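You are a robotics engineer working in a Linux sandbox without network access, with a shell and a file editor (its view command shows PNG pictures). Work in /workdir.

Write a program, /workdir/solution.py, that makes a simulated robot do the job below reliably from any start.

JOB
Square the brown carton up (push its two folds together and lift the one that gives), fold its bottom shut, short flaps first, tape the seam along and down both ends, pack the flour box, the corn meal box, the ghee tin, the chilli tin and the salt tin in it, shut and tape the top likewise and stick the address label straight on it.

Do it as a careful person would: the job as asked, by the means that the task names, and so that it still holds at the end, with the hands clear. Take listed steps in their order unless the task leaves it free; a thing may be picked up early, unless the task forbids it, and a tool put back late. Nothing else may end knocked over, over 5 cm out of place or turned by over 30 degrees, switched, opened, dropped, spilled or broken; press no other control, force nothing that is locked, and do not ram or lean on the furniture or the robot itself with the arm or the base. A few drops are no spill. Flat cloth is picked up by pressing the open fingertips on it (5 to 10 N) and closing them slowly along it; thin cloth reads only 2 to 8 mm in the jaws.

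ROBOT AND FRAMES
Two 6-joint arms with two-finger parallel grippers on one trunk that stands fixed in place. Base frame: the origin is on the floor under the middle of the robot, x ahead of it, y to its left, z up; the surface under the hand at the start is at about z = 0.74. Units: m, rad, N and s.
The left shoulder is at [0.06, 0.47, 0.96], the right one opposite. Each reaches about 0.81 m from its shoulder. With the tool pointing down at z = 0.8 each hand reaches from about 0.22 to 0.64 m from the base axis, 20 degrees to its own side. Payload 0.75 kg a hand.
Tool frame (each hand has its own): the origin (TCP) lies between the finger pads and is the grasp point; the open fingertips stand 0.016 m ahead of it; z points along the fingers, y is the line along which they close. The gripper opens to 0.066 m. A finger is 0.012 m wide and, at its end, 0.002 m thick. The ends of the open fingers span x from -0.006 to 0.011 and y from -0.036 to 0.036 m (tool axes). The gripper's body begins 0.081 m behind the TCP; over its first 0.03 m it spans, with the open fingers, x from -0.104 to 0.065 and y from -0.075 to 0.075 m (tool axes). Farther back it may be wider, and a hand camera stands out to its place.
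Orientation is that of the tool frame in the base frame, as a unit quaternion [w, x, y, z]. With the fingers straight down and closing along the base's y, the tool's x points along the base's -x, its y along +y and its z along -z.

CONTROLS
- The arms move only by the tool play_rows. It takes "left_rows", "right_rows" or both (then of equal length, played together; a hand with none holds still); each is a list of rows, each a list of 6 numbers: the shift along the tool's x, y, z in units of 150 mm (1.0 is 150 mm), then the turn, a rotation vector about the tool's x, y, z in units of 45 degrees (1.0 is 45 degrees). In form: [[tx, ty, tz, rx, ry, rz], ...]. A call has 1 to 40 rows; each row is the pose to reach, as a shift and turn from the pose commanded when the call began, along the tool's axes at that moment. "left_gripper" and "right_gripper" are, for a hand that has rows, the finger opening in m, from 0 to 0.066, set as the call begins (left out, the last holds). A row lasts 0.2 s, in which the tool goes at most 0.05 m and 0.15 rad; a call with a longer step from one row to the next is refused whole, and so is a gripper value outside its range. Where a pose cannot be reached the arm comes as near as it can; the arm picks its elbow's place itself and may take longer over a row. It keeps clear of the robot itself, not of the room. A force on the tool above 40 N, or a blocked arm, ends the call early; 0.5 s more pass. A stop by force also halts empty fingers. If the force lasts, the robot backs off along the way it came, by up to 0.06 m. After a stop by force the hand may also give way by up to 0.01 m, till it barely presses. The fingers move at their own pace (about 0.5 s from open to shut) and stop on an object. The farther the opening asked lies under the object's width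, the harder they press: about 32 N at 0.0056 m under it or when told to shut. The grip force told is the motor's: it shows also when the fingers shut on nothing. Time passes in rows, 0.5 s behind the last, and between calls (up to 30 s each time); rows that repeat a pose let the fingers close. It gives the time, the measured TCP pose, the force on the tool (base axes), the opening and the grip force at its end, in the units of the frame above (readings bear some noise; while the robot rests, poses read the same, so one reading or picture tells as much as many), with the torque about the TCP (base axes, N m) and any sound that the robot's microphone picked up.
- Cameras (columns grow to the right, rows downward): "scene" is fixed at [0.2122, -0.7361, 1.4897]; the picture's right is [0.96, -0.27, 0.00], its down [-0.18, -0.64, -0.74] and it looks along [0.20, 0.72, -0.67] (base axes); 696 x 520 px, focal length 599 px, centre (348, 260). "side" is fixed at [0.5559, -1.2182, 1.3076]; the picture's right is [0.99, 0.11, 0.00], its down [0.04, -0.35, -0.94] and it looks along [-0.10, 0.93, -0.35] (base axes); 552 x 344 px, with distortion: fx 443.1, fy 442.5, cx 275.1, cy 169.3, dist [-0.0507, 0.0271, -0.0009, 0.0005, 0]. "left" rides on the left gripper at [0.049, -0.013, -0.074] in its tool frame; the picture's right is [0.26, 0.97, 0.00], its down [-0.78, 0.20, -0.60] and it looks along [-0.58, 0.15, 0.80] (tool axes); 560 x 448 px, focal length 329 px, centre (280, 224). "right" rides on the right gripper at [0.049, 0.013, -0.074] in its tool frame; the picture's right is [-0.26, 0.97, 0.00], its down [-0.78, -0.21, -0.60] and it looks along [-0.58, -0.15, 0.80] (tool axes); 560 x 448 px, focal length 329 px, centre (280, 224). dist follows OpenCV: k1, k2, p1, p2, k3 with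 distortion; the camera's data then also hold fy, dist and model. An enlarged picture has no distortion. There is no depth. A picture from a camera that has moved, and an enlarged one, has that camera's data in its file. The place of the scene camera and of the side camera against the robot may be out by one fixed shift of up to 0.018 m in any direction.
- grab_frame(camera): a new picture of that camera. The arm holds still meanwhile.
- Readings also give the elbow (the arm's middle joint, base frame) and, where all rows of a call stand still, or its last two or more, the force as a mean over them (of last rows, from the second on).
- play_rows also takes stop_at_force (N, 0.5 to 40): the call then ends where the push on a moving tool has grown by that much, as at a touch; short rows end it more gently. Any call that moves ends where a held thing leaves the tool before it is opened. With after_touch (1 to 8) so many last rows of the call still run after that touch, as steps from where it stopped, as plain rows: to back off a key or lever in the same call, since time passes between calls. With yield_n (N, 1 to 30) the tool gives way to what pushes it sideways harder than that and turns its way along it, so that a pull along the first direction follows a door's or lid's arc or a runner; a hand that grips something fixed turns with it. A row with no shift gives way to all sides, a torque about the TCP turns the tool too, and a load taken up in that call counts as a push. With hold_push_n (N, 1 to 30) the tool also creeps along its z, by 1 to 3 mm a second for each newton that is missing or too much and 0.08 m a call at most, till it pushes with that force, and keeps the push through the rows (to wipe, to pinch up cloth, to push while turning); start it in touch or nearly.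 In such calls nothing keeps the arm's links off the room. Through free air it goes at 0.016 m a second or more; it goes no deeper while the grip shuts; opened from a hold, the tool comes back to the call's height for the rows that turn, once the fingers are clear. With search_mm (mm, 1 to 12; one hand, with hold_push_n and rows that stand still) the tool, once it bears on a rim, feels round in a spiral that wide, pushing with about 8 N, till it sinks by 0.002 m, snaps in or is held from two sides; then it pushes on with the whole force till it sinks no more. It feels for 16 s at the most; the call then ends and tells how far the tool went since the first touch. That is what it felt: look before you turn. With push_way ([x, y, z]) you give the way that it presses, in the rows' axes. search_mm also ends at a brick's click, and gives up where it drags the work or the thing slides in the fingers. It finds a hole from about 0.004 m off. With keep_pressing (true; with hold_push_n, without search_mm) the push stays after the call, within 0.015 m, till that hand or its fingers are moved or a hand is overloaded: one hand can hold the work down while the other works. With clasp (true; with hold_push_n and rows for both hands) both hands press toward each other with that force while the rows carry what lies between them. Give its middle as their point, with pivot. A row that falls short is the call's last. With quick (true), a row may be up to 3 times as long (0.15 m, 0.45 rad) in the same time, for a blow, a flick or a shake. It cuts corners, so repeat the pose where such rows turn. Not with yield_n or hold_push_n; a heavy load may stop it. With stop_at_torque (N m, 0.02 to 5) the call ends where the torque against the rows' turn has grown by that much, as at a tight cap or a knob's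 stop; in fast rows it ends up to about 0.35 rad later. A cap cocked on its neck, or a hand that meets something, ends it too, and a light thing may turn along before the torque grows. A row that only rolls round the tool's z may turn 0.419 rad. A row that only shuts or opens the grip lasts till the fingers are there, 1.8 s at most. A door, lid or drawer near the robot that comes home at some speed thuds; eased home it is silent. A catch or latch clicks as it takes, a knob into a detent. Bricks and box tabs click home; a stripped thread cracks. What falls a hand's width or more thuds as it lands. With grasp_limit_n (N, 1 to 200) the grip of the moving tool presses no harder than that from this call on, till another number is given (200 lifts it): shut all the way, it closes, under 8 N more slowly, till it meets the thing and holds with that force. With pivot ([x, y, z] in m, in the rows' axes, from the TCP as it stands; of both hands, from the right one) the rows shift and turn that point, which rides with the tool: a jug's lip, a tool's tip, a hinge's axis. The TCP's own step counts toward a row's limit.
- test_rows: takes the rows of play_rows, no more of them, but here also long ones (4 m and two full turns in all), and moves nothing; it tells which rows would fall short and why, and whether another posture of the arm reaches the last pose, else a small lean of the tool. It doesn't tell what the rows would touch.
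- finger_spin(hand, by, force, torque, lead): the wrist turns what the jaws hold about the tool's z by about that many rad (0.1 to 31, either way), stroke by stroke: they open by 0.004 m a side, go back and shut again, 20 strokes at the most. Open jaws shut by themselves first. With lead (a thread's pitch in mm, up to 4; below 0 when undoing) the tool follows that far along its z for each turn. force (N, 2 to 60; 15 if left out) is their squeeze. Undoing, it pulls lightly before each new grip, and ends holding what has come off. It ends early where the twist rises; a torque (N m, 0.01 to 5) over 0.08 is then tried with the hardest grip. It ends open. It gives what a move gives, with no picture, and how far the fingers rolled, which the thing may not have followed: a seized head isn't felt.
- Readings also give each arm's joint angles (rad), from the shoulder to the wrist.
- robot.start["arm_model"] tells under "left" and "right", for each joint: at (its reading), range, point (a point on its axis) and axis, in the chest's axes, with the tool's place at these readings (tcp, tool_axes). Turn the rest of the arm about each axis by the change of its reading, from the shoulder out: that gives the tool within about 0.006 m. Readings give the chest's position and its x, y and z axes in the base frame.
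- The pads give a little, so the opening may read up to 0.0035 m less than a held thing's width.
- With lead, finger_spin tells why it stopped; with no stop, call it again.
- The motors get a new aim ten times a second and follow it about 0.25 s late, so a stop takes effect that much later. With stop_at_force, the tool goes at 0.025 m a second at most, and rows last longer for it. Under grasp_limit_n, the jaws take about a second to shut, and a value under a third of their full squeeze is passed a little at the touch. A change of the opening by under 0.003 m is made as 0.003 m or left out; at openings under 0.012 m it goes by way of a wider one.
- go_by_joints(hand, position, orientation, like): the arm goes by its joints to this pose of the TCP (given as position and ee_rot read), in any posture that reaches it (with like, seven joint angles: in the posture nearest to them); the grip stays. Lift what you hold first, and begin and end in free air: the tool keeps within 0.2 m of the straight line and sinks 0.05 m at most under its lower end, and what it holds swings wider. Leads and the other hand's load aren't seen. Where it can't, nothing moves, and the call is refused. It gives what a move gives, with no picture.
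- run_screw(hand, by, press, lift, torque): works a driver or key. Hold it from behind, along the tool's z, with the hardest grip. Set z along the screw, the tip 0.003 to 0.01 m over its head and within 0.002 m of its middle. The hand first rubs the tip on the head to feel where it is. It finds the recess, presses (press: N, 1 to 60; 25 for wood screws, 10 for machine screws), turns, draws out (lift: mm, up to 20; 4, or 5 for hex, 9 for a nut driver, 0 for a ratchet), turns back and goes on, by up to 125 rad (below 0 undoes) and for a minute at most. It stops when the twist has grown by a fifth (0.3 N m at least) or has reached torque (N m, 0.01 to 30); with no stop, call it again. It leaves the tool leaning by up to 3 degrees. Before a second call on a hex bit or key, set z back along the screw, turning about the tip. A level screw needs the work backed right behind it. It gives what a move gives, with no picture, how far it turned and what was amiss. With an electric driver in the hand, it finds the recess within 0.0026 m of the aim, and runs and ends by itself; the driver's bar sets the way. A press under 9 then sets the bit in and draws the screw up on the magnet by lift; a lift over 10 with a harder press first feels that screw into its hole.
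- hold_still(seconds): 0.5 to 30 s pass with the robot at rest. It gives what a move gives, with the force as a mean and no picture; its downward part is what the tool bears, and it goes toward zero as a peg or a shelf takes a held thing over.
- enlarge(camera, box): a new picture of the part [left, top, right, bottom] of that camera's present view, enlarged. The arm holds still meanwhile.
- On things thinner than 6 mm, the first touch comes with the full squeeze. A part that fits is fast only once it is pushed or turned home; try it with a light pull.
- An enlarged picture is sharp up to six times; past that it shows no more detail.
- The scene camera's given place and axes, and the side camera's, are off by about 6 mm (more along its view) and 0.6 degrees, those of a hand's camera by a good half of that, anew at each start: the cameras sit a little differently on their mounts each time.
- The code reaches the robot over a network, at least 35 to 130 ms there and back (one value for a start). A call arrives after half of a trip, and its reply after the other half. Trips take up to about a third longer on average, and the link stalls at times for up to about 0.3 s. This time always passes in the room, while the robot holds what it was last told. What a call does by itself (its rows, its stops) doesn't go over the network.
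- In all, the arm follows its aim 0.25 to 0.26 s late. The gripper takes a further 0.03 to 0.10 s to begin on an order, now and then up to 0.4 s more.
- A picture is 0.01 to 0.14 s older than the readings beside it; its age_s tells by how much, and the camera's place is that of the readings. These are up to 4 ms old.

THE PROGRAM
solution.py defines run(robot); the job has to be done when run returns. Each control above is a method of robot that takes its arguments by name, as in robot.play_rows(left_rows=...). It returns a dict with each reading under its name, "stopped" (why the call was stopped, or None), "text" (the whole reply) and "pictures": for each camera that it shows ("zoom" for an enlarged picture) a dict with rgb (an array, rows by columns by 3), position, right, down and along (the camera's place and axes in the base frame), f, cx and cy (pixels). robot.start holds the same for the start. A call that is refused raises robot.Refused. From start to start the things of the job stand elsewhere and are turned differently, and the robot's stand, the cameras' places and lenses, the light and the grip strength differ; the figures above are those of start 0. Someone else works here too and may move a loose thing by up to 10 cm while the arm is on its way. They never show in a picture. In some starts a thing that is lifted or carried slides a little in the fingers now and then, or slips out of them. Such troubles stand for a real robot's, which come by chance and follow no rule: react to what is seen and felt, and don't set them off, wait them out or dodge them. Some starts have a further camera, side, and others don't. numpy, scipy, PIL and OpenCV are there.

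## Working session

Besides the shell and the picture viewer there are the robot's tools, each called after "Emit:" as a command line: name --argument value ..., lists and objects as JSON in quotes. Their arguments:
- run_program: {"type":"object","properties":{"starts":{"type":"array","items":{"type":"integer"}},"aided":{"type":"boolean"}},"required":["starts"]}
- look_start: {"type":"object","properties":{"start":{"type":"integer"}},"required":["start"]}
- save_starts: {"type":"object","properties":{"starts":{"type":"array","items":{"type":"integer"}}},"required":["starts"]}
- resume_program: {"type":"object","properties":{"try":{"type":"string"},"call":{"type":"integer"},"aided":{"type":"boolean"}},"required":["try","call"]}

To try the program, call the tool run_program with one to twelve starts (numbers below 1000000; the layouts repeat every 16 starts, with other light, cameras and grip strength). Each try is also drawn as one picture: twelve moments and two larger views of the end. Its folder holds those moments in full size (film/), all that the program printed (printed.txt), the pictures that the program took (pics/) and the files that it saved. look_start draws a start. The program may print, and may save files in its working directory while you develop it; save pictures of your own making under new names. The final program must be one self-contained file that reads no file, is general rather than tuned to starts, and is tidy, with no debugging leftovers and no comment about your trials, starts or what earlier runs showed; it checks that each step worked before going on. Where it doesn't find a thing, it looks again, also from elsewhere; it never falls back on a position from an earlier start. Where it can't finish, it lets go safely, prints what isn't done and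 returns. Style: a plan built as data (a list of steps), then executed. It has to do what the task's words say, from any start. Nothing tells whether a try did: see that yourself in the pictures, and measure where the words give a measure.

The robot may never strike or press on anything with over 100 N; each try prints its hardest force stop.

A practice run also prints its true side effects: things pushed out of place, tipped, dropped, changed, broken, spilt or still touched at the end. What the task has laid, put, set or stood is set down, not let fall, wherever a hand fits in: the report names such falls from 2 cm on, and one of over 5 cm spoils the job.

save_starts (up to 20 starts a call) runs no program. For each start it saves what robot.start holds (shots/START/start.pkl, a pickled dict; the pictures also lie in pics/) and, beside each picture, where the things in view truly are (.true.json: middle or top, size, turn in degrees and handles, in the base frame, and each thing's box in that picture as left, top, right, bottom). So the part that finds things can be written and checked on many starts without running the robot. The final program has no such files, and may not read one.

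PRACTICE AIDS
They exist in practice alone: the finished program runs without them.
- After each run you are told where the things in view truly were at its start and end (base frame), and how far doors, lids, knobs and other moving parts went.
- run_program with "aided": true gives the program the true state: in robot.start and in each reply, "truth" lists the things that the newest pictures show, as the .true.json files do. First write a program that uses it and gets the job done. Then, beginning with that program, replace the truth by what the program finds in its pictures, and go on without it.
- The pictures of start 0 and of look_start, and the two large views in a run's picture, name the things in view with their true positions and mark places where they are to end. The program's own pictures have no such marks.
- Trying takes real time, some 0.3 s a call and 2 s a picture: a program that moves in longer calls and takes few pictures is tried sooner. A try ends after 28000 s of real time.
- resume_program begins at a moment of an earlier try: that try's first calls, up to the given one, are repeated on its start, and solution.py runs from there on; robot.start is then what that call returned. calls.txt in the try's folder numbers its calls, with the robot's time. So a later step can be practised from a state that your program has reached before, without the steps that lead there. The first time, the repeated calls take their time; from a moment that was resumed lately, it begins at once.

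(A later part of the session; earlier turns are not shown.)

View /workdir/runs/116_start50/film.png

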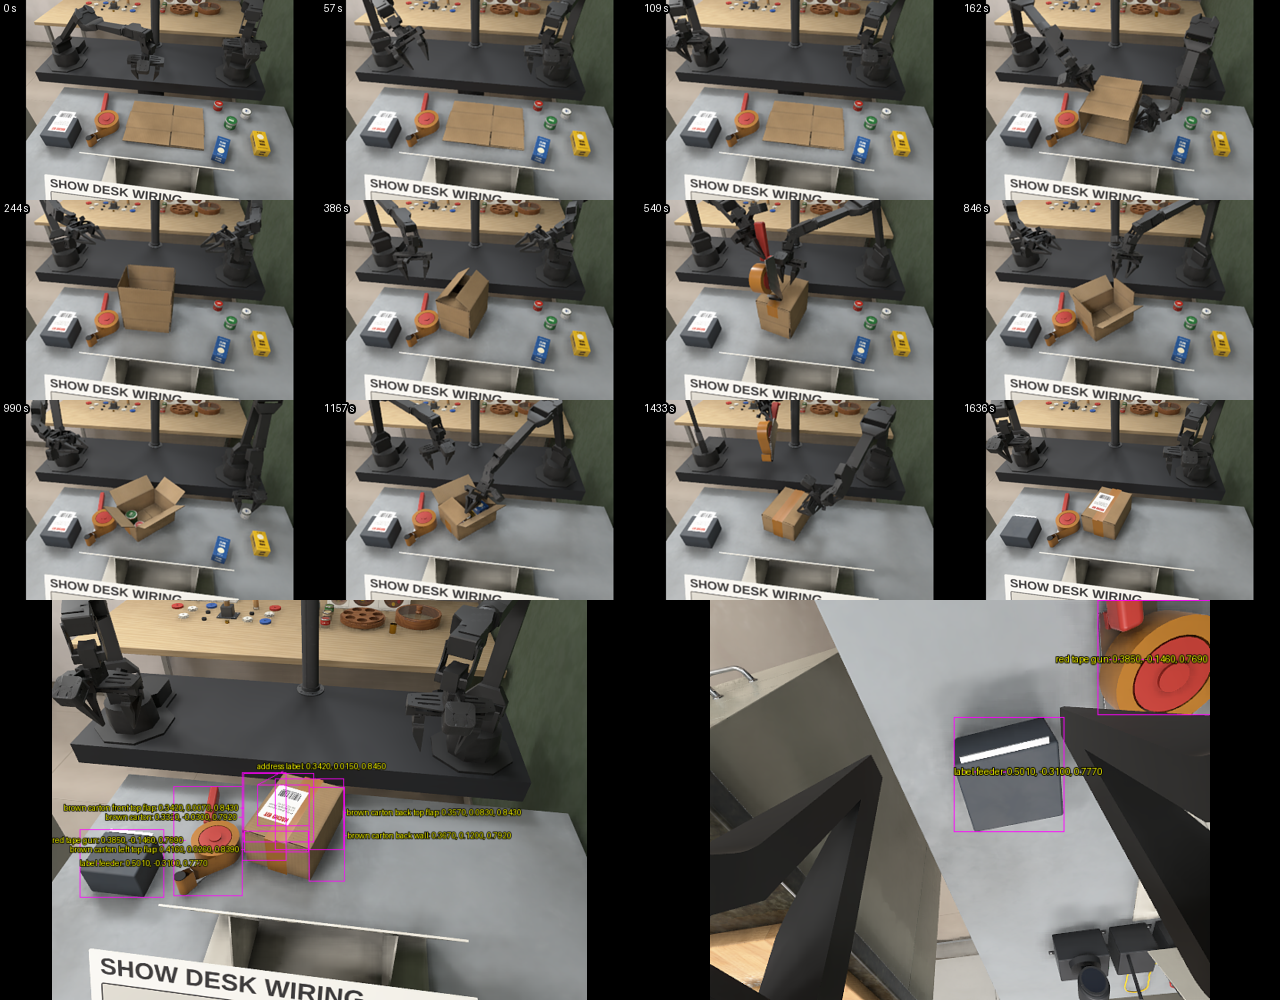

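```bash
cd /workdir/dev; cat core.py
```

```text
import collections
import contextlib
import copy
import itertools
import math

import cv2
import numpy as np
from scipy.ndimage import map_coordinates
from scipy.spatial.transform import Rotation

rad, deg = math.radians, math.degrees
X, Y, UP = np.eye(3)
TABLE = 0.74
TIP = 0.016


class Trouble(Exception):
    """A step did not work and cannot be mended."""


# ---------------------------------------------------------------- geometry

def unit(v):
    v = np.asarray(v, float)
    return v / np.linalg.norm(v)


def heading(angle):
    return np.array([math.cos(angle), math.sin(angle), 0.0])


def wrap(angle, period=2 * math.pi):
    return (angle + period / 2) % period - period / 2


def rotm(axis, angle):
    x, y, z = unit(axis)
    K = np.array([[0, -z, y], [z, 0, -x], [-y, x, 0]])
    return np.eye(3) + math.sin(angle) * K + (1 - math.cos(angle)) * K @ K


def rotvec(R):
    return Rotation.from_matrix(R).as_rotvec()


def pose(p, R=None):
    T = np.eye(4)
    T[:3, 3] = p
    if R is not None:
        T[:3, :3] = R
    return T


def level(p, yaw):
    return pose(p, rotm(UP, yaw))


def inv(T):
    return pose(-T[:3, :3].T @ T[:3, 3], T[:3, :3].T)


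def at(T, p):
    return np.asarray(p, float) @ T[:3, :3].T + T[:3, 3]


def axes(z, y=None, x=None):
    """The rotation with this z axis whose y (or x) axis lies nearest to the one given."""
    z = unit(z)
    if y is not None:
        y = unit(np.asarray(y, float) - z * np.dot(y, z))
        return np.column_stack([np.cross(y, z), y, z])
    x = unit(np.asarray(x, float) - z * np.dot(x, z))
    return np.column_stack([x, np.cross(z, x), z])


def slant(degrees, toward):
    """The direction that leans so far from straight down toward a level one."""
    return -UP * math.cos(rad(degrees)) + np.asarray(toward) * math.sin(rad(degrees))


def tip(p, R):
    """The tool pose whose fingertips stand at p."""
    return pose(np.asarray(p, float) - TIP * R[:, 2], R)


def shifted(T, d):
    return pose(T[:3, 3] + np.asarray(d, float), T[:3, :3])


def backed(T, d):
    return shifted(T, -d * T[:3, 2])


def swung(T, point, axis, angle):
    R = rotm(axis, angle)
    return pose(point + R @ (T[:3, 3] - point), R @ T[:3, :3])


def blend(A, B, s):
    turn = Rotation.from_rotvec(s * rotvec(A[:3, :3].T @ B[:3, :3])).as_matrix()
    return pose(A[:3, 3] + s * (B[:3, 3] - A[:3, 3]), A[:3, :3] @ turn)


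def carried(T, A, B):
    """T, shifted and turned on the spot as much as it takes from A to B."""
    return pose(T[:3, 3] + B[:3, 3] - A[:3, 3], B[:3, :3] @ A[:3, :3].T @ T[:3, :3])


def twist(v):
    return pose(v[3:], Rotation.from_rotvec(v[:3]).as_matrix())


def yaw_of(T):
    return math.atan2(T[1, 0], T[0, 0])


def apart(A, B):
    return np.linalg.norm(A[:3, 3] - B[:3, 3]), np.linalg.norm(rotvec(A[:3, :3].T @ B[:3, :3]))


def camera_pose(picture):
    return pose(picture["position"], np.column_stack([picture[k] for k in ("right", "down", "along")]))


# ---------------------------------------------------------------- the arms

REACH, FULL_REACH, ELBOW_ROOM = 0.585, 0.599, 0.05
JOINTS = [0, 1, 3, 4, 5, 6]
STIFFNESS = np.array([65.0, 300, 300, 30, 80, 13])
HAND = np.array([[0, 0.036, TIP], [0, -0.036, TIP], [0, 0.075, -0.078], [0, -0.075, -0.078], [0.066, 0, -0.075],
                 [-0.11, 0, -0.10], [-0.11, 0, -0.145], [0.04, 0, -0.2], [-0.04, 0, -0.2]])


class Arm:
    """One arm: its kinematics, its readings, where it is meant to be (aim) and what it was told (cmd)."""

    def __init__(self, name, start):
        model, chest = start["arm_model"][name], np.array(start["chest position"])
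        self.name = name
        self.side = 1 if name == "left" else -1
        self.zero = np.array(model["at"])[JOINTS]
        self.limits = np.array(model["range"])[JOINTS]
        self.points = np.array(model["point"])[JOINTS] + chest
        self.axes = np.array([unit(model["axis"][i]) for i in JOINTS])
        R = np.array(model["tool_axes"]).T
        self.home = pose(np.array(model["tcp"]) + chest, axes(R[:, 2], y=R[:, 1]))
        self.shoulder = self.points[1]
        self.wall = abs(self.shoulder[1]) + 0.15
        self.offset, self.lens = np.zeros(6), np.zeros(6)
        self.park = pose([0.33, 0.33 * self.side, 1.03], axes(-UP, y=Y))
        self.hold(None)
        self.read(start)
        self.rebase()
        self.mount = inv(self.reading) @ camera_pose(start["pictures"][name])

    def read(self, reply):
        n = self.name
        w, x, y, z = reply[n + "_ee_rot"]
        self.reading = pose(reply[n + "_position"], Rotation.from_quat([x, y, z, w]).as_matrix())
        self.q = np.array(reply[n + "_joint angles"])[JOINTS]
        self.T = self.corrected(self.reading, self.q, self.offset)
        self.gap = reply[n + "_finger_gap"]

    def corrected(self, T, q, offset):
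        """Where the tool is when it reads T at the joint readings q, if these are out by offset."""
        return carried(T, self.fk(q - self.offset)[0], self.fk(q - self.offset + offset)[0])

    def calibrate(self, offset, lens):
        """Take over by how much the joints' readings and the place of the hand's camera are out."""
        self.aim = carried(self.aim, self.fk(self.q_aim)[0], self.fk(self.q_aim - self.offset + offset)[0])
        self.offset, self.lens = offset, lens
        self.T = self.corrected(self.reading, self.q, offset)

    def hold(self, weight, middle=(0, 0, 0), contact=(0, 0, TIP)):
        """Note what the hand carries: its weight (N), its middle and the point that it pushes with (tool frame)."""
        self.burden, self.contact = (weight or 0.0, np.array(middle, float)), np.array(contact, float)

    def rebase(self):
        """Begin anew from where the arm is, as the robot does after a stop."""
        self.aim, self.cmd = self.T, self.reading
        self.q_aim = self.ik(self.T, self.q)[0]
        self.slack, self.push, self.trim = np.zeros(6), np.zeros(3), np.zeros(3)

    @property
    def tips(self):
        return at(self.T, [0, 0, TIP])

    @property
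    def lag(self):
        """How far the fingertips are short of their aim."""
        return at(self.aim, [0, 0, TIP]) - self.tips

    def fk(self, q):
        R, t = np.eye(3), np.zeros(3)
        points, lines = np.empty((6, 3)), np.empty((6, 3))
        for i in range(6):
            points[i], lines[i] = R @ self.points[i] + t, R @ self.axes[i]
            R = R @ rotm(self.axes[i], q[i] + self.offset[i] - self.zero[i])
            t = points[i] - R @ self.points[i]
        return pose(t, R) @ self.home, points, lines

    def ik(self, T, q, rounds=40):
        q = np.array(q, float)
        for _ in range(rounds):
            F, points, lines = self.fk(q)
            e = np.r_[T[:3, 3] - F[:3, 3], 0.2 * rotvec(T[:3, :3] @ F[:3, :3].T)]
            if np.linalg.norm(e) < 1e-4:
                break
            J = np.vstack([np.cross(lines, F[:3, 3] - points).T, 0.2 * lines.T])
            d = J.T @ np.linalg.solve(J @ J.T + 1e-4 * np.eye(6), e)
            q = np.clip(q + d * min(1, 0.4 / np.abs(d).max()), self.limits[:, 0], self.limits[:, 1])
        return q, np.linalg.norm(e)

    def postures(self, T):
        """The joint angles, elbow up, that reach T."""
        found = []
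        for roll in (-2.2, -0.7, 0.7, 2.2):
            for bend in (-1.0, 1.0):
                for spin in (-1.6, 1.6):
                    q, miss = self.ik(T, [0.6, 0.3, 1.5, roll, bend, spin], 25)
                    if miss < 3e-4 and all(np.abs(q - other).max() > 0.1 for other in found):
                        found.append(q)
        return found

    def room(self, q, poses):
        """How far (rad) the joints stay from their limits and from a stretched wrist along poses; -1 if out of reach."""
        least, T = 1.0, self.fk(q)[0]
        for goal in poses:
            d, a = apart(T, goal)
            n = max(1, math.ceil(max(d / 0.04, a / 0.15)))
            for i in range(n):
                nxt, miss = self.ik(blend(T, goal, (i + 1) / n), q, 12)
                if miss > 3e-4 or np.abs(nxt - q).max() > 0.7:
                    return -1.0
                q = nxt
                least = min(least, (q - self.limits[:, 0]).min(), (self.limits[:, 1] - q).min(), abs(q[4]))
            T = goal
        return least

    def route(self, q_goal):
        """Joint angles by which the wrist turns evenly to q_goal while no part of the hand sinks on the way."""
        ends = self.aim, self.fk(q_goal)[0]
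        lowest = [at(T, HAND)[:, 2].min() for T in ends]
        n = math.ceil(max(apart(*ends)[0] / 0.035, np.abs(q_goal - self.q_aim).max() / 0.1, 1))
        way = []
        for s in np.arange(1, n) / n:
            q = self.q_aim + s * (q_goal - self.q_aim)
            for _ in range(8):
                F, points, lines = self.fk(q)
                e = blend(*ends, s)[:3, 3] - F[:3, 3]
                e[2] = lowest[0] + s * (lowest[1] - lowest[0]) - at(F, HAND)[:, 2].min()
                e = self.drawn_in(shifted(F, e), 1.0)[:3, 3] - F[:3, 3]
                J = np.cross(lines[:3], F[:3, 3] - points[:3]).T
                q[:3] += np.clip(J.T @ np.linalg.solve(J @ J.T + 2e-3 * np.eye(3), e), -0.2, 0.2)
                q[2] = np.clip(q[2], 0.6, 2.8)
            way.append(q)
        return way + [q_goal]

    def span(self, T):
        """How far the wrist is from the shoulder with the tool at T."""
        return np.linalg.norm(at(T, [0, 0, -0.2]) - self.shoulder)

    def elbow_out(self, T):
        """How far the elbow, if it folds back, stands out to the left of the shoulder with the tool at T."""
        d = at(T, [0, 0, -0.2]) - self.shoulder
        rise = math.atan2(d[2], math.hypot(*d[:2])) + math.acos(min(np.linalg.norm(d) / 0.606, 1))
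        return 0.306 * min(math.cos(rise), 0) * unit(d[:2])[1]

    def drawn_in(self, T, reach=FULL_REACH):
        """T, shifted level as far as it takes to bring the wrist within reach and to keep hand and elbow off the wall."""
        T = shifted(T, min(self.wall - np.interp(T[2, 3], [0.82, 0.9], [0, 0.02]) - at(T, HAND)[:, 1].max(), 0) * Y)
        d = at(T, [0, 0, -0.2]) - self.shoulder
        out = unit(d * [1, 1, 0])
        while self.elbow_out(T) > ELBOW_ROOM:
            T = shifted(T, 0.002 * out)
        return shifted(T, min(math.sqrt(max(reach ** 2 - d[2] ** 2, 0)) - d @ out, 0) * out)

    def gaze(self, eye, target, down=-UP):
        """The tool pose that puts the hand's camera at eye, with target in its picture above the fingers."""
        return pose(eye, axes(np.asarray(target) - eye, y=down) @ rotm(X, -0.2)) @ inv(self.mount)

    def give(self, way):
        """How far (m) the fingertips yield along way for each newton along it."""
        F, points, lines = self.fk(self.q_aim)
        return float(((np.cross(lines, at(F, self.contact) - points) @ way) ** 2 / STIFFNESS).sum())

    def advance(self, T, push):
        """Aim at T with this push at the fingertips; returns the pose to command, which leads by the joints' give."""
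        q, _ = self.ik(shifted(T, self.trim), self.q_aim)
        F, points, lines = self.fk(q)
        lever = np.cross(lines[1], points[4] - points[1])[2]
        low = np.array([-0.003, min(0.068 * lever, -0.008), -0.016, -0.003, -0.004, -0.004])
        high = np.array([0.003, 0.010 * lever, 0.0, 0.003, 0.004, 0.004])
        give = np.cross(lines, at(F, self.contact) - points) / STIFFNESS[:, None]
        sag = np.cross(lines, at(F, self.burden[1]) - points)[:, 2] * self.burden[0] / STIFFNESS
        self.slack = np.clip(self.slack + 3 * (q - self.q_aim) + 4 * give @ (push - self.push), low, high)
        self.aim, self.q_aim, self.push = T, q, push
        if self.side > 0: watch_wall(points[2], T)  #D
        return carried(shifted(T, self.trim), F, self.fk(q - self.offset + self.slack + sag + give @ push)[0])


class Bot:
    """Moves both arms through absolute poses."""

    def __init__(self, robot):
        self.robot = robot
        self.last, self.sounds = robot.start, ""
        self.L, self.R = Arm("left", robot.start), Arm("right", robot.start)
        self.arms = (self.L, self.R)

    def took(self, reply):
        self.last = reply
        self.sounds += str(reply.get("heard") or "") + " "
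        for arm in self.arms:
            arm.read(reply)
        return reply

    def listen(self):
        """What has been heard since the last time."""
        sounds, self.sounds = self.sounds, ""
        return sounds

    def tell(self, arm, T, q):
        """Command the pose T outright, in the posture q."""
        x, y, z, w = Rotation.from_matrix(T[:3, :3]).as_quat()
        like = np.insert(q, 2, 0.0).tolist()
        try:
            self.took(self.robot.go_by_joints(hand=arm.name, position=T[:3, 3].tolist(), orientation=[w, x, y, z], like=like))
        except self.robot.Refused:
            log("      REFUSED", sys.exc_info()[1])  #D
            return False
        arm.cmd = T
        return not self.last["stopped"]

    def anchor(self, arm):
        """Make the arm's command the one that keeps it where it is, after it has fallen short."""
        log("      ANCHOR", arm.name, mm(arm.lag))  #D
        slack = arm.slack
        arm.rebase()
        arm.slack = slack
        arm.cmd = arm.advance(arm.aim, arm.push)
        self.tell(arm, arm.cmd, arm.q)

    def change_posture(self, arm, q_goal):
        """Go to q_goal by rows, but by the joints where the wrist passes through its stretched position."""
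        log("      route", arm.name, arm.q_aim.round(2), q_goal.round(2)) if VERBOSE else 0  #D
        way, side = arm.route(q_goal), np.sign(arm.q_aim[4])
        before = [q for q in way if q[4] * side > 0.25 or q_goal[4] * side > 0]
        after = [q for q in way[len(before):] if q[4] * side < -0.25] or way[len(before):][-1:]
        if before and self.move({arm: [arm.fk(q)[0] for q in before]}, step=0.04, turn=0.14):
            return
        if after:
            arm.q_aim = after[0]
            if not self.tell(arm, arm.advance(arm.fk(after[0])[0], arm.push), after[0]):
                return self.anchor(arm)
            self.move({arm: [arm.fk(q)[0] for q in after]}, step=0.04, turn=0.14)

    def ready(self, arm, poses):
        """Take the arm through free air to the first of poses, in a posture from which it can follow the others."""
        arm.trim, poses = np.zeros(3), [arm.drawn_in(T) for T in poses]
        for attempt in range(3):
            if attempt and arm.tips[2] < TABLE + 0.2:
                self.move({arm: shifted(arm.aim, 0.06 * UP)})
            if arm.room(arm.q_aim, poses) > 0.15:
                self.move({arm: poses[0]}, step=0.04, turn=0.13)
            else:
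                scored = [(min(arm.room(q, poses), 0.3) - 0.03 * np.abs(q - arm.q).sum(), tuple(q)) for q in arm.postures(poses[0])]
                if not scored or max(scored)[0] < -0.5:
                    break
                self.change_posture(arm, np.array(max(scored)[1]))
            if apart(arm.T, arm.aim)[0] > 0.025:
                self.anchor(arm)
            arm.q_aim = arm.ik(arm.aim, arm.q)[0]
            if apart(arm.aim, poses[0])[0] < 0.001 and arm.room(arm.q_aim, poses) > 0:
                return
        raise Trouble(f"the {arm.name} arm cannot reach its work")

    def settle(self, *arms):
        """Make up, in the moves that follow, for how far these hands rest from their aims in free air."""
        for arm in arms:
            arm.trim = np.clip(arm.trim + arm.lag, -0.02, 0.02)

    def move(self, ways, grips=None, pushes=None, step=0.03, turn=0.11, rest=0, **options):
        """Take each arm in ways through its poses, together. Returns why it was stopped, or None."""
        grips, pushes = grips or {}, pushes or {}
        ways = {arm: [arm.drawn_in(T) for T in np.reshape(w, (-1, 4, 4))] for arm, w in ways.items()}
        for arm in list(grips) + list(pushes):
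            ways.setdefault(arm, [arm.aim])
        legs = max(len(w) for w in ways.values())
        ways = {arm: [arm.aim] + w + [w[-1]] * (legs - len(w)) for arm, w in ways.items()}
        aims = {arm: [] for arm in ways}
        for i in range(legs):
            spans = [apart(w[i], w[i + 1]) for w in ways.values()]
            n = max(1, *(math.ceil(max(d / step, a / turn)) for d, a in spans))
            for arm, w in ways.items():
                aims[arm] += [arm.drawn_in(blend(w[i], w[i + 1], (j + 1) / n)) for j in range(n)]
        cmds = {}
        for arm, poses in aims.items():
            first, last = arm.push, np.asarray(pushes.get(arm, np.zeros(3)), float)
            cmds[arm] = [arm.cmd] + [arm.advance(T, first + (last - first) * (j + 1) / len(poses)) for j, T in enumerate(poses)]
        rows = {arm: [] for arm in ways}
        for i in range(len(next(iter(aims.values())))):
            spans = [apart(c[i], c[i + 1]) for c in cmds.values()]
            n = max(1, *(math.ceil(max(d / min(0.048, step + 0.008), a / 0.145)) for d, a in spans))
            for arm, c in cmds.items():
                rows[arm] += [blend(c[i], c[i + 1], (j + 1) / n) for j in range(n)]
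        for arm in rows:
            rows[arm] += rows[arm][-1:] * rest
        for i in range(0, len(next(iter(rows.values()))), 40):
            call = dict(options)
            for arm, poses in rows.items():
                steps = [inv(arm.cmd) @ T for T in poses[i:i + 40]]
                call[arm.name + "_rows"] = [np.r_[D[:3, 3] / 0.15, rotvec(D[:3, :3]) / (math.pi / 4)].tolist() for D in steps]
                arm.cmd = poses[i:i + 40][-1]
                if i == 0 and arm in grips:
                    call[arm.name + "_gripper"] = float(grips[arm])
            stopped = self.took(self.robot.play_rows(**call))["stopped"]
            if stopped or "out of reach" in self.last["text"]:
                for arm in rows:
                    (Arm.rebase if stopped else self.anchor)(arm)
                return stopped or "out of reach"
        return None
```

```bash
cd /workdir/dev; cat vis.py
```

```text
# ---------------------------------------------------------------- pictures

def ramp(v, low, high):
    return np.clip((v - low) / (high - low), 0, 1)


class View:
    """A picture, its colours measured against grey, and its camera."""

    def __init__(self, picture, arm=None):
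        self.rgb, self.arm = picture["rgb"], arm
        self.camera = camera_pose(picture)
        self.f, self.centre = picture["f"], np.array([picture["cx"], picture["cy"]])
        if arm is not None:
            self.reading, self.q, self.mount = arm.reading, arm.q, inv(arm.reading) @ self.camera
            self.camera = self.placed(arm.offset, arm.lens)
        smooth = cv2.GaussianBlur(self.rgb.astype(np.float32), (0, 0), 0.8)
        r, g, b = np.moveaxis(np.log(smooth + 8), 2, 0)
        light, warm, green = smooth.mean(2), r - b, g - (r + b) / 2
        grey = (np.abs(warm - 0.03) < 0.2) & (np.abs(green) < 0.08) & (light > 70) & (light < 240)
        usual = [np.median(v[grey]) for v in (light, warm, green)] if grey.sum() > 500 else [130.0, 0.0, 0.0]
        self.light, self.warm, self.green = light / usual[0], warm - usual[1], green - usual[2]
        dark = (self.light < 0.55) & (np.abs(self.warm) < 0.17) & (np.abs(self.green) < 0.08) | (smooth.max(2) < 0.38 * usual[0])
        self.hidden = cv2.dilate(cv2.morphologyEx(dark.astype(np.uint8), cv2.MORPH_OPEN, np.ones((7, 7))), np.ones((7, 7)))

    def placed(self, offset, lens):
        """The pose of a hand's camera if the joints' readings and its mount are out by so much."""
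        return self.arm.corrected(self.reading, self.q, offset) @ twist(lens) @ self.mount

    def colour(self, name):
        """How much (0 to 1) each pixel has of this colour."""
        w, g = self.warm, self.green
        if name == "brown":
            return ramp(w, 0.12, 0.42) * ramp(g + 0.06 * w, -0.06, -0.02) * ramp(0.25 * w - g, -0.05, -0.01)
        if name == "orange":
            return ramp(w, 0.66, 0.9) * ramp(g, -0.08, -0.03) * ramp(0.26 * w - g, -0.02, 0.03)
        if name == "red":
            return ramp(w, 0.15, 0.55) * ramp(-g - 0.15 * w, -0.02, 0.04)
        if name == "yellow":
            return ramp(w, 0.3, 0.9) * ramp(g - 0.25 * w, -0.02, 0.03)
        if name == "blue":
            return ramp(-w, 0.12, 0.45) * ramp(-g, -0.25, -0.15)
        if name == "green":
            return ramp(g - 1.2 * np.maximum(w, 0), 0.1, 0.3)
        coarse = cv2.resize(self.light, None, fx=0.125, fy=0.125, interpolation=cv2.INTER_AREA)
        n = 1 + 2 * math.ceil(0.006 * self.f / max(self.camera[2, 3] - TABLE - 0.06, 0.1))
        filled = cv2.morphologyEx(coarse, cv2.MORPH_CLOSE, np.ones((5, 5)))
        around = cv2.dilate(cv2.morphologyEx(filled, cv2.MORPH_OPEN, cv2.getStructuringElement(cv2.MORPH_ELLIPSE, (n, n))), np.ones((5, 5)))
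        around = cv2.resize(np.maximum(around, 0.9), self.light.shape[::-1])
        return ramp(self.light / around, 1.0, 1.3) * ramp(-np.hypot(w, g), -0.35, -0.25)

    def pixels(self, points, camera=None):
        p = at(inv(self.camera if camera is None else camera), points)
        return self.centre + self.f * p[..., :2] / np.maximum(p[..., 2:], 0.02)

    def ground(self, pixels, z):
        """Where the rays through these pixels meet the height z."""
        u = (np.asarray(pixels, float) - self.centre) / self.f
        d = np.concatenate([u, np.ones_like(u[..., :1])], -1) @ self.camera[:3, :3].T
        return self.camera[:3, 3] + d * (z - self.camera[2, 3]) / np.minimum(d[..., 2:], -1e-3)

    def sample(self, image, pixels, outside=0.0):
        u = np.asarray(pixels, np.float32)
        values = map_coordinates(image, [u[..., 1].ravel(), u[..., 0].ravel()], np.float32, order=1, cval=outside)
        return values.reshape(u.shape[:-1])

    def cover(self, solids, shrink=1, camera=None):
        """The picture of convex solids, and the pixels of their corners."""
        image = np.zeros([n // shrink for n in self.rgb.shape[:2]], np.uint8)
        u = self.pixels(np.concatenate(solids), camera)
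        fixed = np.round(np.clip((u + 0.5) / shrink - 0.5, -4000, 4000) * 8).astype(np.int32)
        for corners in np.split(fixed, np.cumsum([len(solid) for solid in solids])[:-1]):
            cv2.fillConvexPoly(image, cv2.convexHull(corners), 1, shift=3)
        return image, u

    def outline(self, solids, camera=None, spacing=5):
        """Points along the outline of convex solids: the two corners that each lies between, its share, its normal."""
        cover, u = self.cover(solids, 1, camera)
        rims, first = [], 0
        for solid in solids:
            hull = first + cv2.convexHull(u[first:first + len(solid)].astype(np.float32), returnPoints=False)[:, 0]
            rims += zip(hull, np.roll(hull, -1))
            first += len(solid)
        rows = []
        for i, j in rims:
            length = np.linalg.norm(u[j] - u[i])
            n = min(200, int(length / spacing + 0.7))
            rows += [(i, j, (k + 0.5) / n, (u[j, 1] - u[i, 1]) / length, (u[i, 0] - u[j, 0]) / length) for k in range(n)]
        rows = np.array(rows).reshape(-1, 5)
        i, j, t, normal = rows[:, 0].astype(int), rows[:, 1].astype(int), rows[:, 2:3], rows[:, 3:]
        p = u[i] * (1 - t) + u[j] * t
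        free = sum(self.sample(cover, p + d * normal, 1) for d in (1.8, 4.5)) < 0.5
        free &= self.sample(cover, p - 3 * normal) > 0.5
        return i[free], j[free], t[free], normal[free]

    def edges(self, mask, points, normals, reach):
        """How far along each normal the mask ends, how sharply, and whether that place can be seen."""
        d = np.arange(-reach - 3, reach + 4)
        line = points[:, None] + d[:, None] * normals[:, None]
        profile, blind = self.sample(mask, line), self.sample(self.hidden, line, 1) > 0
        part = lambda v, k: v[:, 3 + k:v.shape[1] - 3 + k]
        fall = sum(w * (part(profile, -k) - part(profile, k)) for k, w in ((1, 0.4), (2, 0.35), (3, 0.25)))
        fall[part(blind, 0) | part(blind, 2) | part(blind, -2)] = 0
        best = np.argmax(fall * (1 - 0.4 * (d[3:-3] / reach) ** 2), 1)
        a, b, c = (fall[np.arange(len(best)), np.clip(best + k, 0, 2 * reach)] for k in (-1, 0, 1))
        fine = np.clip(0.5 * (a - c) / np.minimum(a - 2 * b + c, -1e-3), -0.5, 0.5)
        return best - reach + fine, b, ~blind[:, reach + 3]


def fit(shape, guess, doubt, views, masks, reaches=(14, 10, 7, 5, 4, 4), cameras=None, start=None):
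    """Adjust the values of a shape till its outline lies on the masks' edges; doubt is how far each may be from guess.

    Returns the values, the share of the visible outline that lies on an edge, and the number of such points."""
    guess, doubt = np.array(guess, float), np.array(doubt, float)
    cameras = cameras or (lambda values: [view.camera for view in views])
    x = guess if start is None else np.array(start, float)
    for reach in reaches:
        solids, places = shape(x), cameras(x)
        varied = [(np.concatenate(shape(x + d)), cameras(x + d)) for d in 1e-3 * np.diag(doubt)]
        slopes, offsets, weights, visible = [], [], [], 0
        for k, (view, mask) in enumerate(zip(views, masks)):
            i, j, t, normal = view.outline(solids, places[k])
            u = np.array([view.pixels(corners, moved[k]) for corners, moved in [(np.concatenate(solids), places)] + varied])
            p = u[:, i] * (1 - t) + u[:, j] * t
            offset, sharpness, seen = view.edges(mask, p[0], normal, reach)
            slopes.append(1e3 * ((p[1:] - p[0]) * normal).sum(2).T)
            offsets.append(offset)
            weights.append(ramp(sharpness, 0.15, 0.45))
            visible += seen.sum()
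        J, offset, weight = np.concatenate(slopes), np.concatenate(offsets), np.concatenate(weights)
        step = np.zeros(len(x))
        for width in (reach, 0.6 * reach, 0.4 * reach):
            w = weight / (1 + ((offset - J @ step) / width) ** 2) ** 2 / (0.75 * reach) ** 2
            step = np.linalg.solve(J.T @ (J * w[:, None]) + np.eye(len(x)), J.T @ (w * offset) - (x - guess) / doubt)
        x = x + step * doubt
    good = int(((np.abs(offset - J @ step) < 2.2) & (weight > 0.3)).sum())
    return x, good / max(visible, 1), good


def coverage(shape, views, masks):
    """A score, by a shape's values, of how much it covers of the masks and how little of the rest."""
    gains = [cv2.resize((2 * mask - 1) * (1 - view.hidden), None, fx=0.25, fy=0.25, interpolation=cv2.INTER_AREA)
             for view, mask in zip(views, masks)]

    def score(x):
        solids = shape(x)
        return sum(float(gain[view.cover(solids, 4)[0] > 0].sum()) for view, gain in zip(views, gains))

    return score


def swing(score, x, hinges):
    """The values x, with the angles of these hinges changed where another one scores clearly better."""
    for i in hinges:
        tried = [np.r_[x[:i], rad(angle), x[i + 1:]] for angle in range(-70, 91, 10)]
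        scores = np.array([score(values) for values in tried])
        if scores.max() > score(x) + 50:
            x = min(itertools.compress(tried, scores > scores.max() - 10), key=lambda values: abs(values[i] - x[i]))
    return x


def search(shape, seeds, strides, views, masks, keep=3):
    """The values, starting from the best few seeds, at which a shape covers the masks best."""
    score, found = coverage(shape, views, masks), []
    for best, x in sorted(((score(x), tuple(x)) for x in np.array(seeds, float)), reverse=True)[:keep]:
        steps = np.diag(strides)[np.nonzero(strides)]
        for scale in (1, 1, 0.5, 0.25):
            for _ in range(12):
                nearby = max((score(x + d), tuple(x + d)) for d in scale * np.vstack([steps, -steps]))
                if nearby[0] <= best:
                    break
                best, x = nearby
        found.append((best, x))
    return [np.array(x) for _, x in sorted(found, reverse=True)]


def blobs(views, masks, z, size):
    """Where patches of the masks, about size across, lie if they are at the height z."""
    places = []
    for view, mask in zip(views, masks):
        solid = cv2.morphologyEx((mask > 0.5).astype(np.uint8), cv2.MORPH_CLOSE, np.ones((5, 5)))
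        _, _, stats, middles = cv2.connectedComponentsWithStats(solid)
        for area, p in zip(stats[1:, 4], view.ground(middles[1:], z)):
            across = math.sqrt(area) * np.linalg.norm(p - view.camera[:3, 3]) / view.f
            if 0.35 * size < across < 3 * size and 0.1 < p[0] < 0.9 and abs(p[1]) < 0.85:
                places.append(p[:2])
    return places


# ---------------------------------------------------------------- shapes

LONG, SHORT, FLAP, BOARD, INSET = 0.21, 0.15, 0.077, 0.0036, 0.002
HINGE = {"long": 0.0505, "short": 0.0465}
CUBE = np.array([[i, j, k] for i in (0, 1) for j in (0, 1) for k in (0, 1)], float)
LYING = np.column_stack([X, UP, -Y])


def block(corner, *sides):
    return corner + CUBE @ np.array(sides)


def slab(middle, size):
    return np.asarray(middle) + (CUBE - 0.5) * size


def drum(x, y, radius, low, high, corners=20):
    return np.array([[x, y, z] + radius * heading(a) for a in np.arange(corners) * 2 * math.pi / corners for z in (low, high)])


def carton(upper, lower, shear=0.0, stance=np.eye(3)):
    """The boards of the carton as it rests on the table.

    upper and lower are the flaps' angles, inward, at the walls toward -y, +x, +y and -x; shear leans the short walls."""
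    across = SHORT * heading(math.pi / 2 - shear)
    posts = np.array([0 * X, LONG * X, LONG * X + across, across]) - (LONG * X + across) / 2
    boards = []
    for k, kind in enumerate(("long", "short") * 2):
        a, side = posts[k], posts[(k + 1) % 4] - posts[k]
        u, h = unit(side), HINGE[kind]
        out = np.array([u[1], -u[0], 0])
        boards.append(block(a - h * UP, side, BOARD * out, 2 * h * UP))
        for way, angle in ((UP, upper[k]), (-UP, lower[k])):
            c, s = math.cos(angle), math.sin(angle)
            n = c * out + s * way
            boards.append(block(a + INSET * u + h * way + BOARD / 2 * (out - n), side - 2 * INSET * u, BOARD * n, FLAP * (c * way - s * out)))
    boards = np.array(boards) @ stance.T
    return boards - boards[..., 2].min() * UP


def placed(solids):
    """The shape of solids that stand on the table at x, y and yaw."""
    return lambda v: [at(level([v[0], v[1], TABLE], v[2]), solid) for solid in solids]


FLAT = carton([0] * 4, [0] * 4, rad(88), LYING)
GUN_RED = [slab([-0.0893, -0.0167, 0], [0.1285, 0.021, 0.03]), drum(0.0353, 0.0100, 0.037, 0.024, 0.0255)]
Thing = collections.namedtuple("Thing", "colour solids size turns")
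THINGS = {
    "flour box": Thing("blue", [slab([0, 0, 0.021], [0.10, 0.054, 0.042])], (0.10, 0.054, 0.042), range(0, 180, 30)),
    "corn meal box": Thing("yellow", [slab([0, 0, 0.021], [0.10, 0.054, 0.042])], (0.10, 0.054, 0.042), range(0, 180, 30)),
    "ghee tin": Thing("green", [drum(0, 0, 0.0245, 0.041, 0.042)], (0.054, 0.054, 0.042), [0]),
    "chilli tin": Thing("red", [drum(0, 0, 0.0205, 0.035, 0.036)], (0.046, 0.046, 0.036), [0]),
    "salt tin": Thing("white", [drum(0, 0, 0.0215, 0.035, 0.036)], (0.046, 0.046, 0.036), [0]),
    "tape gun": Thing("red", [solid + 0.029 * UP for solid in GUN_RED], (0.307, 0.075, 0.058), range(0, 360, 20)),
    "label": Thing("white", [slab([0, 0, 0.075], [0.114, 0.076, 0.0004])], (0.114, 0.076, 0.075), range(-90, 90, 30)),
}


def seen_as(name, view):
    """The view and the mask in which a thing shows; the label's feeder is dark but hides nothing."""
    if name == "label":
        view = copy.copy(view)
        view.hidden = 0 * view.hidden
    return view, view.colour(THINGS[name].colour)


def track(name, view, F):
    """The frame of a thing that is thought to be at F, or None if it isn't there."""
    thing, (view, mask) = THINGS[name], seen_as(name, view)
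    shape = lambda v: [solid + (v[3] - TABLE) * UP for solid in placed(thing.solids)(v)]
    guess, doubt = np.array([*F[:2, 3], yaw_of(F), F[2, 3]]), [0.01, 0.01, 0.05 if len(thing.turns) > 1 else 1e-3, 0.004]
    found = []
    for dx, dy in itertools.product((0, -0.008, 0.008), repeat=2):
        found.append(fit(shape, guess, doubt, [view], [mask], (20, 14, 10, 7, 5, 5), start=guess + [dx, dy, 0, 0]))
        if found[-1][1] > 0.85:
            break
    x, share, n = max(found, key=lambda f: f[1])
    log("      track", name, mm(x[:2] - F[:2, 3]), round(deg(x[2] - yaw_of(F)), 1), mm(x[3] - F[2, 3]), round(share, 2), n, "view", view.n)  #D
    return level([*x[:2], F[2, 3]], x[2]) if share > 0.55 and n > 15 else None


def shows(name, view, F):
    """Whether a good part of the place where a thing should be seen has its colour."""
    thing = THINGS[name]
    where = (view.cover([at(F, solid) for solid in thing.solids])[0] > 0) & (view.hidden == 0)
    log("      shows", name, round(float(view.colour(thing.colour)[where].mean()), 2), where.sum(), "view", view.n)  #D
    return where.sum() > 50 and view.colour(thing.colour)[where].mean() > 0.2


def find(name, views, allowed):
    """The frame of a thing, at a place that is allowed, from the view that shows it best; or None."""
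    thing = THINGS[name]
    shape, turning, found = placed(thing.solids), len(thing.turns) > 1, []
    for view, mask in (seen_as(name, view) for view in views):
        seeds = [[*p, rad(a)] for p in blobs([view], [mask], TABLE + thing.size[2], thing.size[1]) if allowed(p) for a in thing.turns]
        for guess in search(shape, seeds, [0.012, 0.012, 0.15 * turning], [view], [mask], 5):
            x, share, n = fit(shape, guess, [0.02, 0.02, 0.2 if turning else 1e-3], [view], [mask], (8, 6, 4, 4, 3))
            whole = n / max(len(view.outline(shape(x), None)[0]), 1)
            u = (view.pixels(np.concatenate(shape(x))) - view.centre) / view.centre
            if share > 0.7 and whole > 0.6 and n > 12 and np.abs(u).max() < 1.02 and allowed(x[:2]):
                found.append((whole - 0.3 * np.linalg.norm(u.mean(0)), tuple(x)))
    return level([*max(found)[1][:2], TABLE], max(found)[1][2]) if found else None


def table_edge(views, out, span, along, unseen):
    """How far along out the table reaches: the longest straight step in colour within span, or unseen if none shows."""
    ds = np.arange(*span, 0.003)
    grid = ds[:, None, None] * out + np.arange(*along, 0.01)[:, None] * np.abs(np.cross(out, UP)) + TABLE * UP
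    steps = np.zeros(len(ds))
    for view in views:
        u = view.pixels(grid)
        grey = (np.hypot(view.warm, view.green) < 0.12) & (view.light > 0.6) & (view.hidden == 0)
        light, warm, table = (view.sample(v, u, np.nan) for v in (np.log(view.light + 0.05), view.warm, grey.astype(np.float32)))
        change = np.nan_to_num(np.hypot(light[4:] - light[:-4], 2 * (warm[4:] - warm[:-4])) * table[:-4])
        steps[2:-2] += (ramp(change, 0.08, 0.25) * (np.nan_to_num(warm[4:]) < 0.42)).sum(1)
    log("   edge", ds[np.argmax(steps)], steps.max(), np.median(steps))  #D
    return ds[np.argmax(steps)] if steps.max() > 40 + 5 * np.median(steps) else unseen
```

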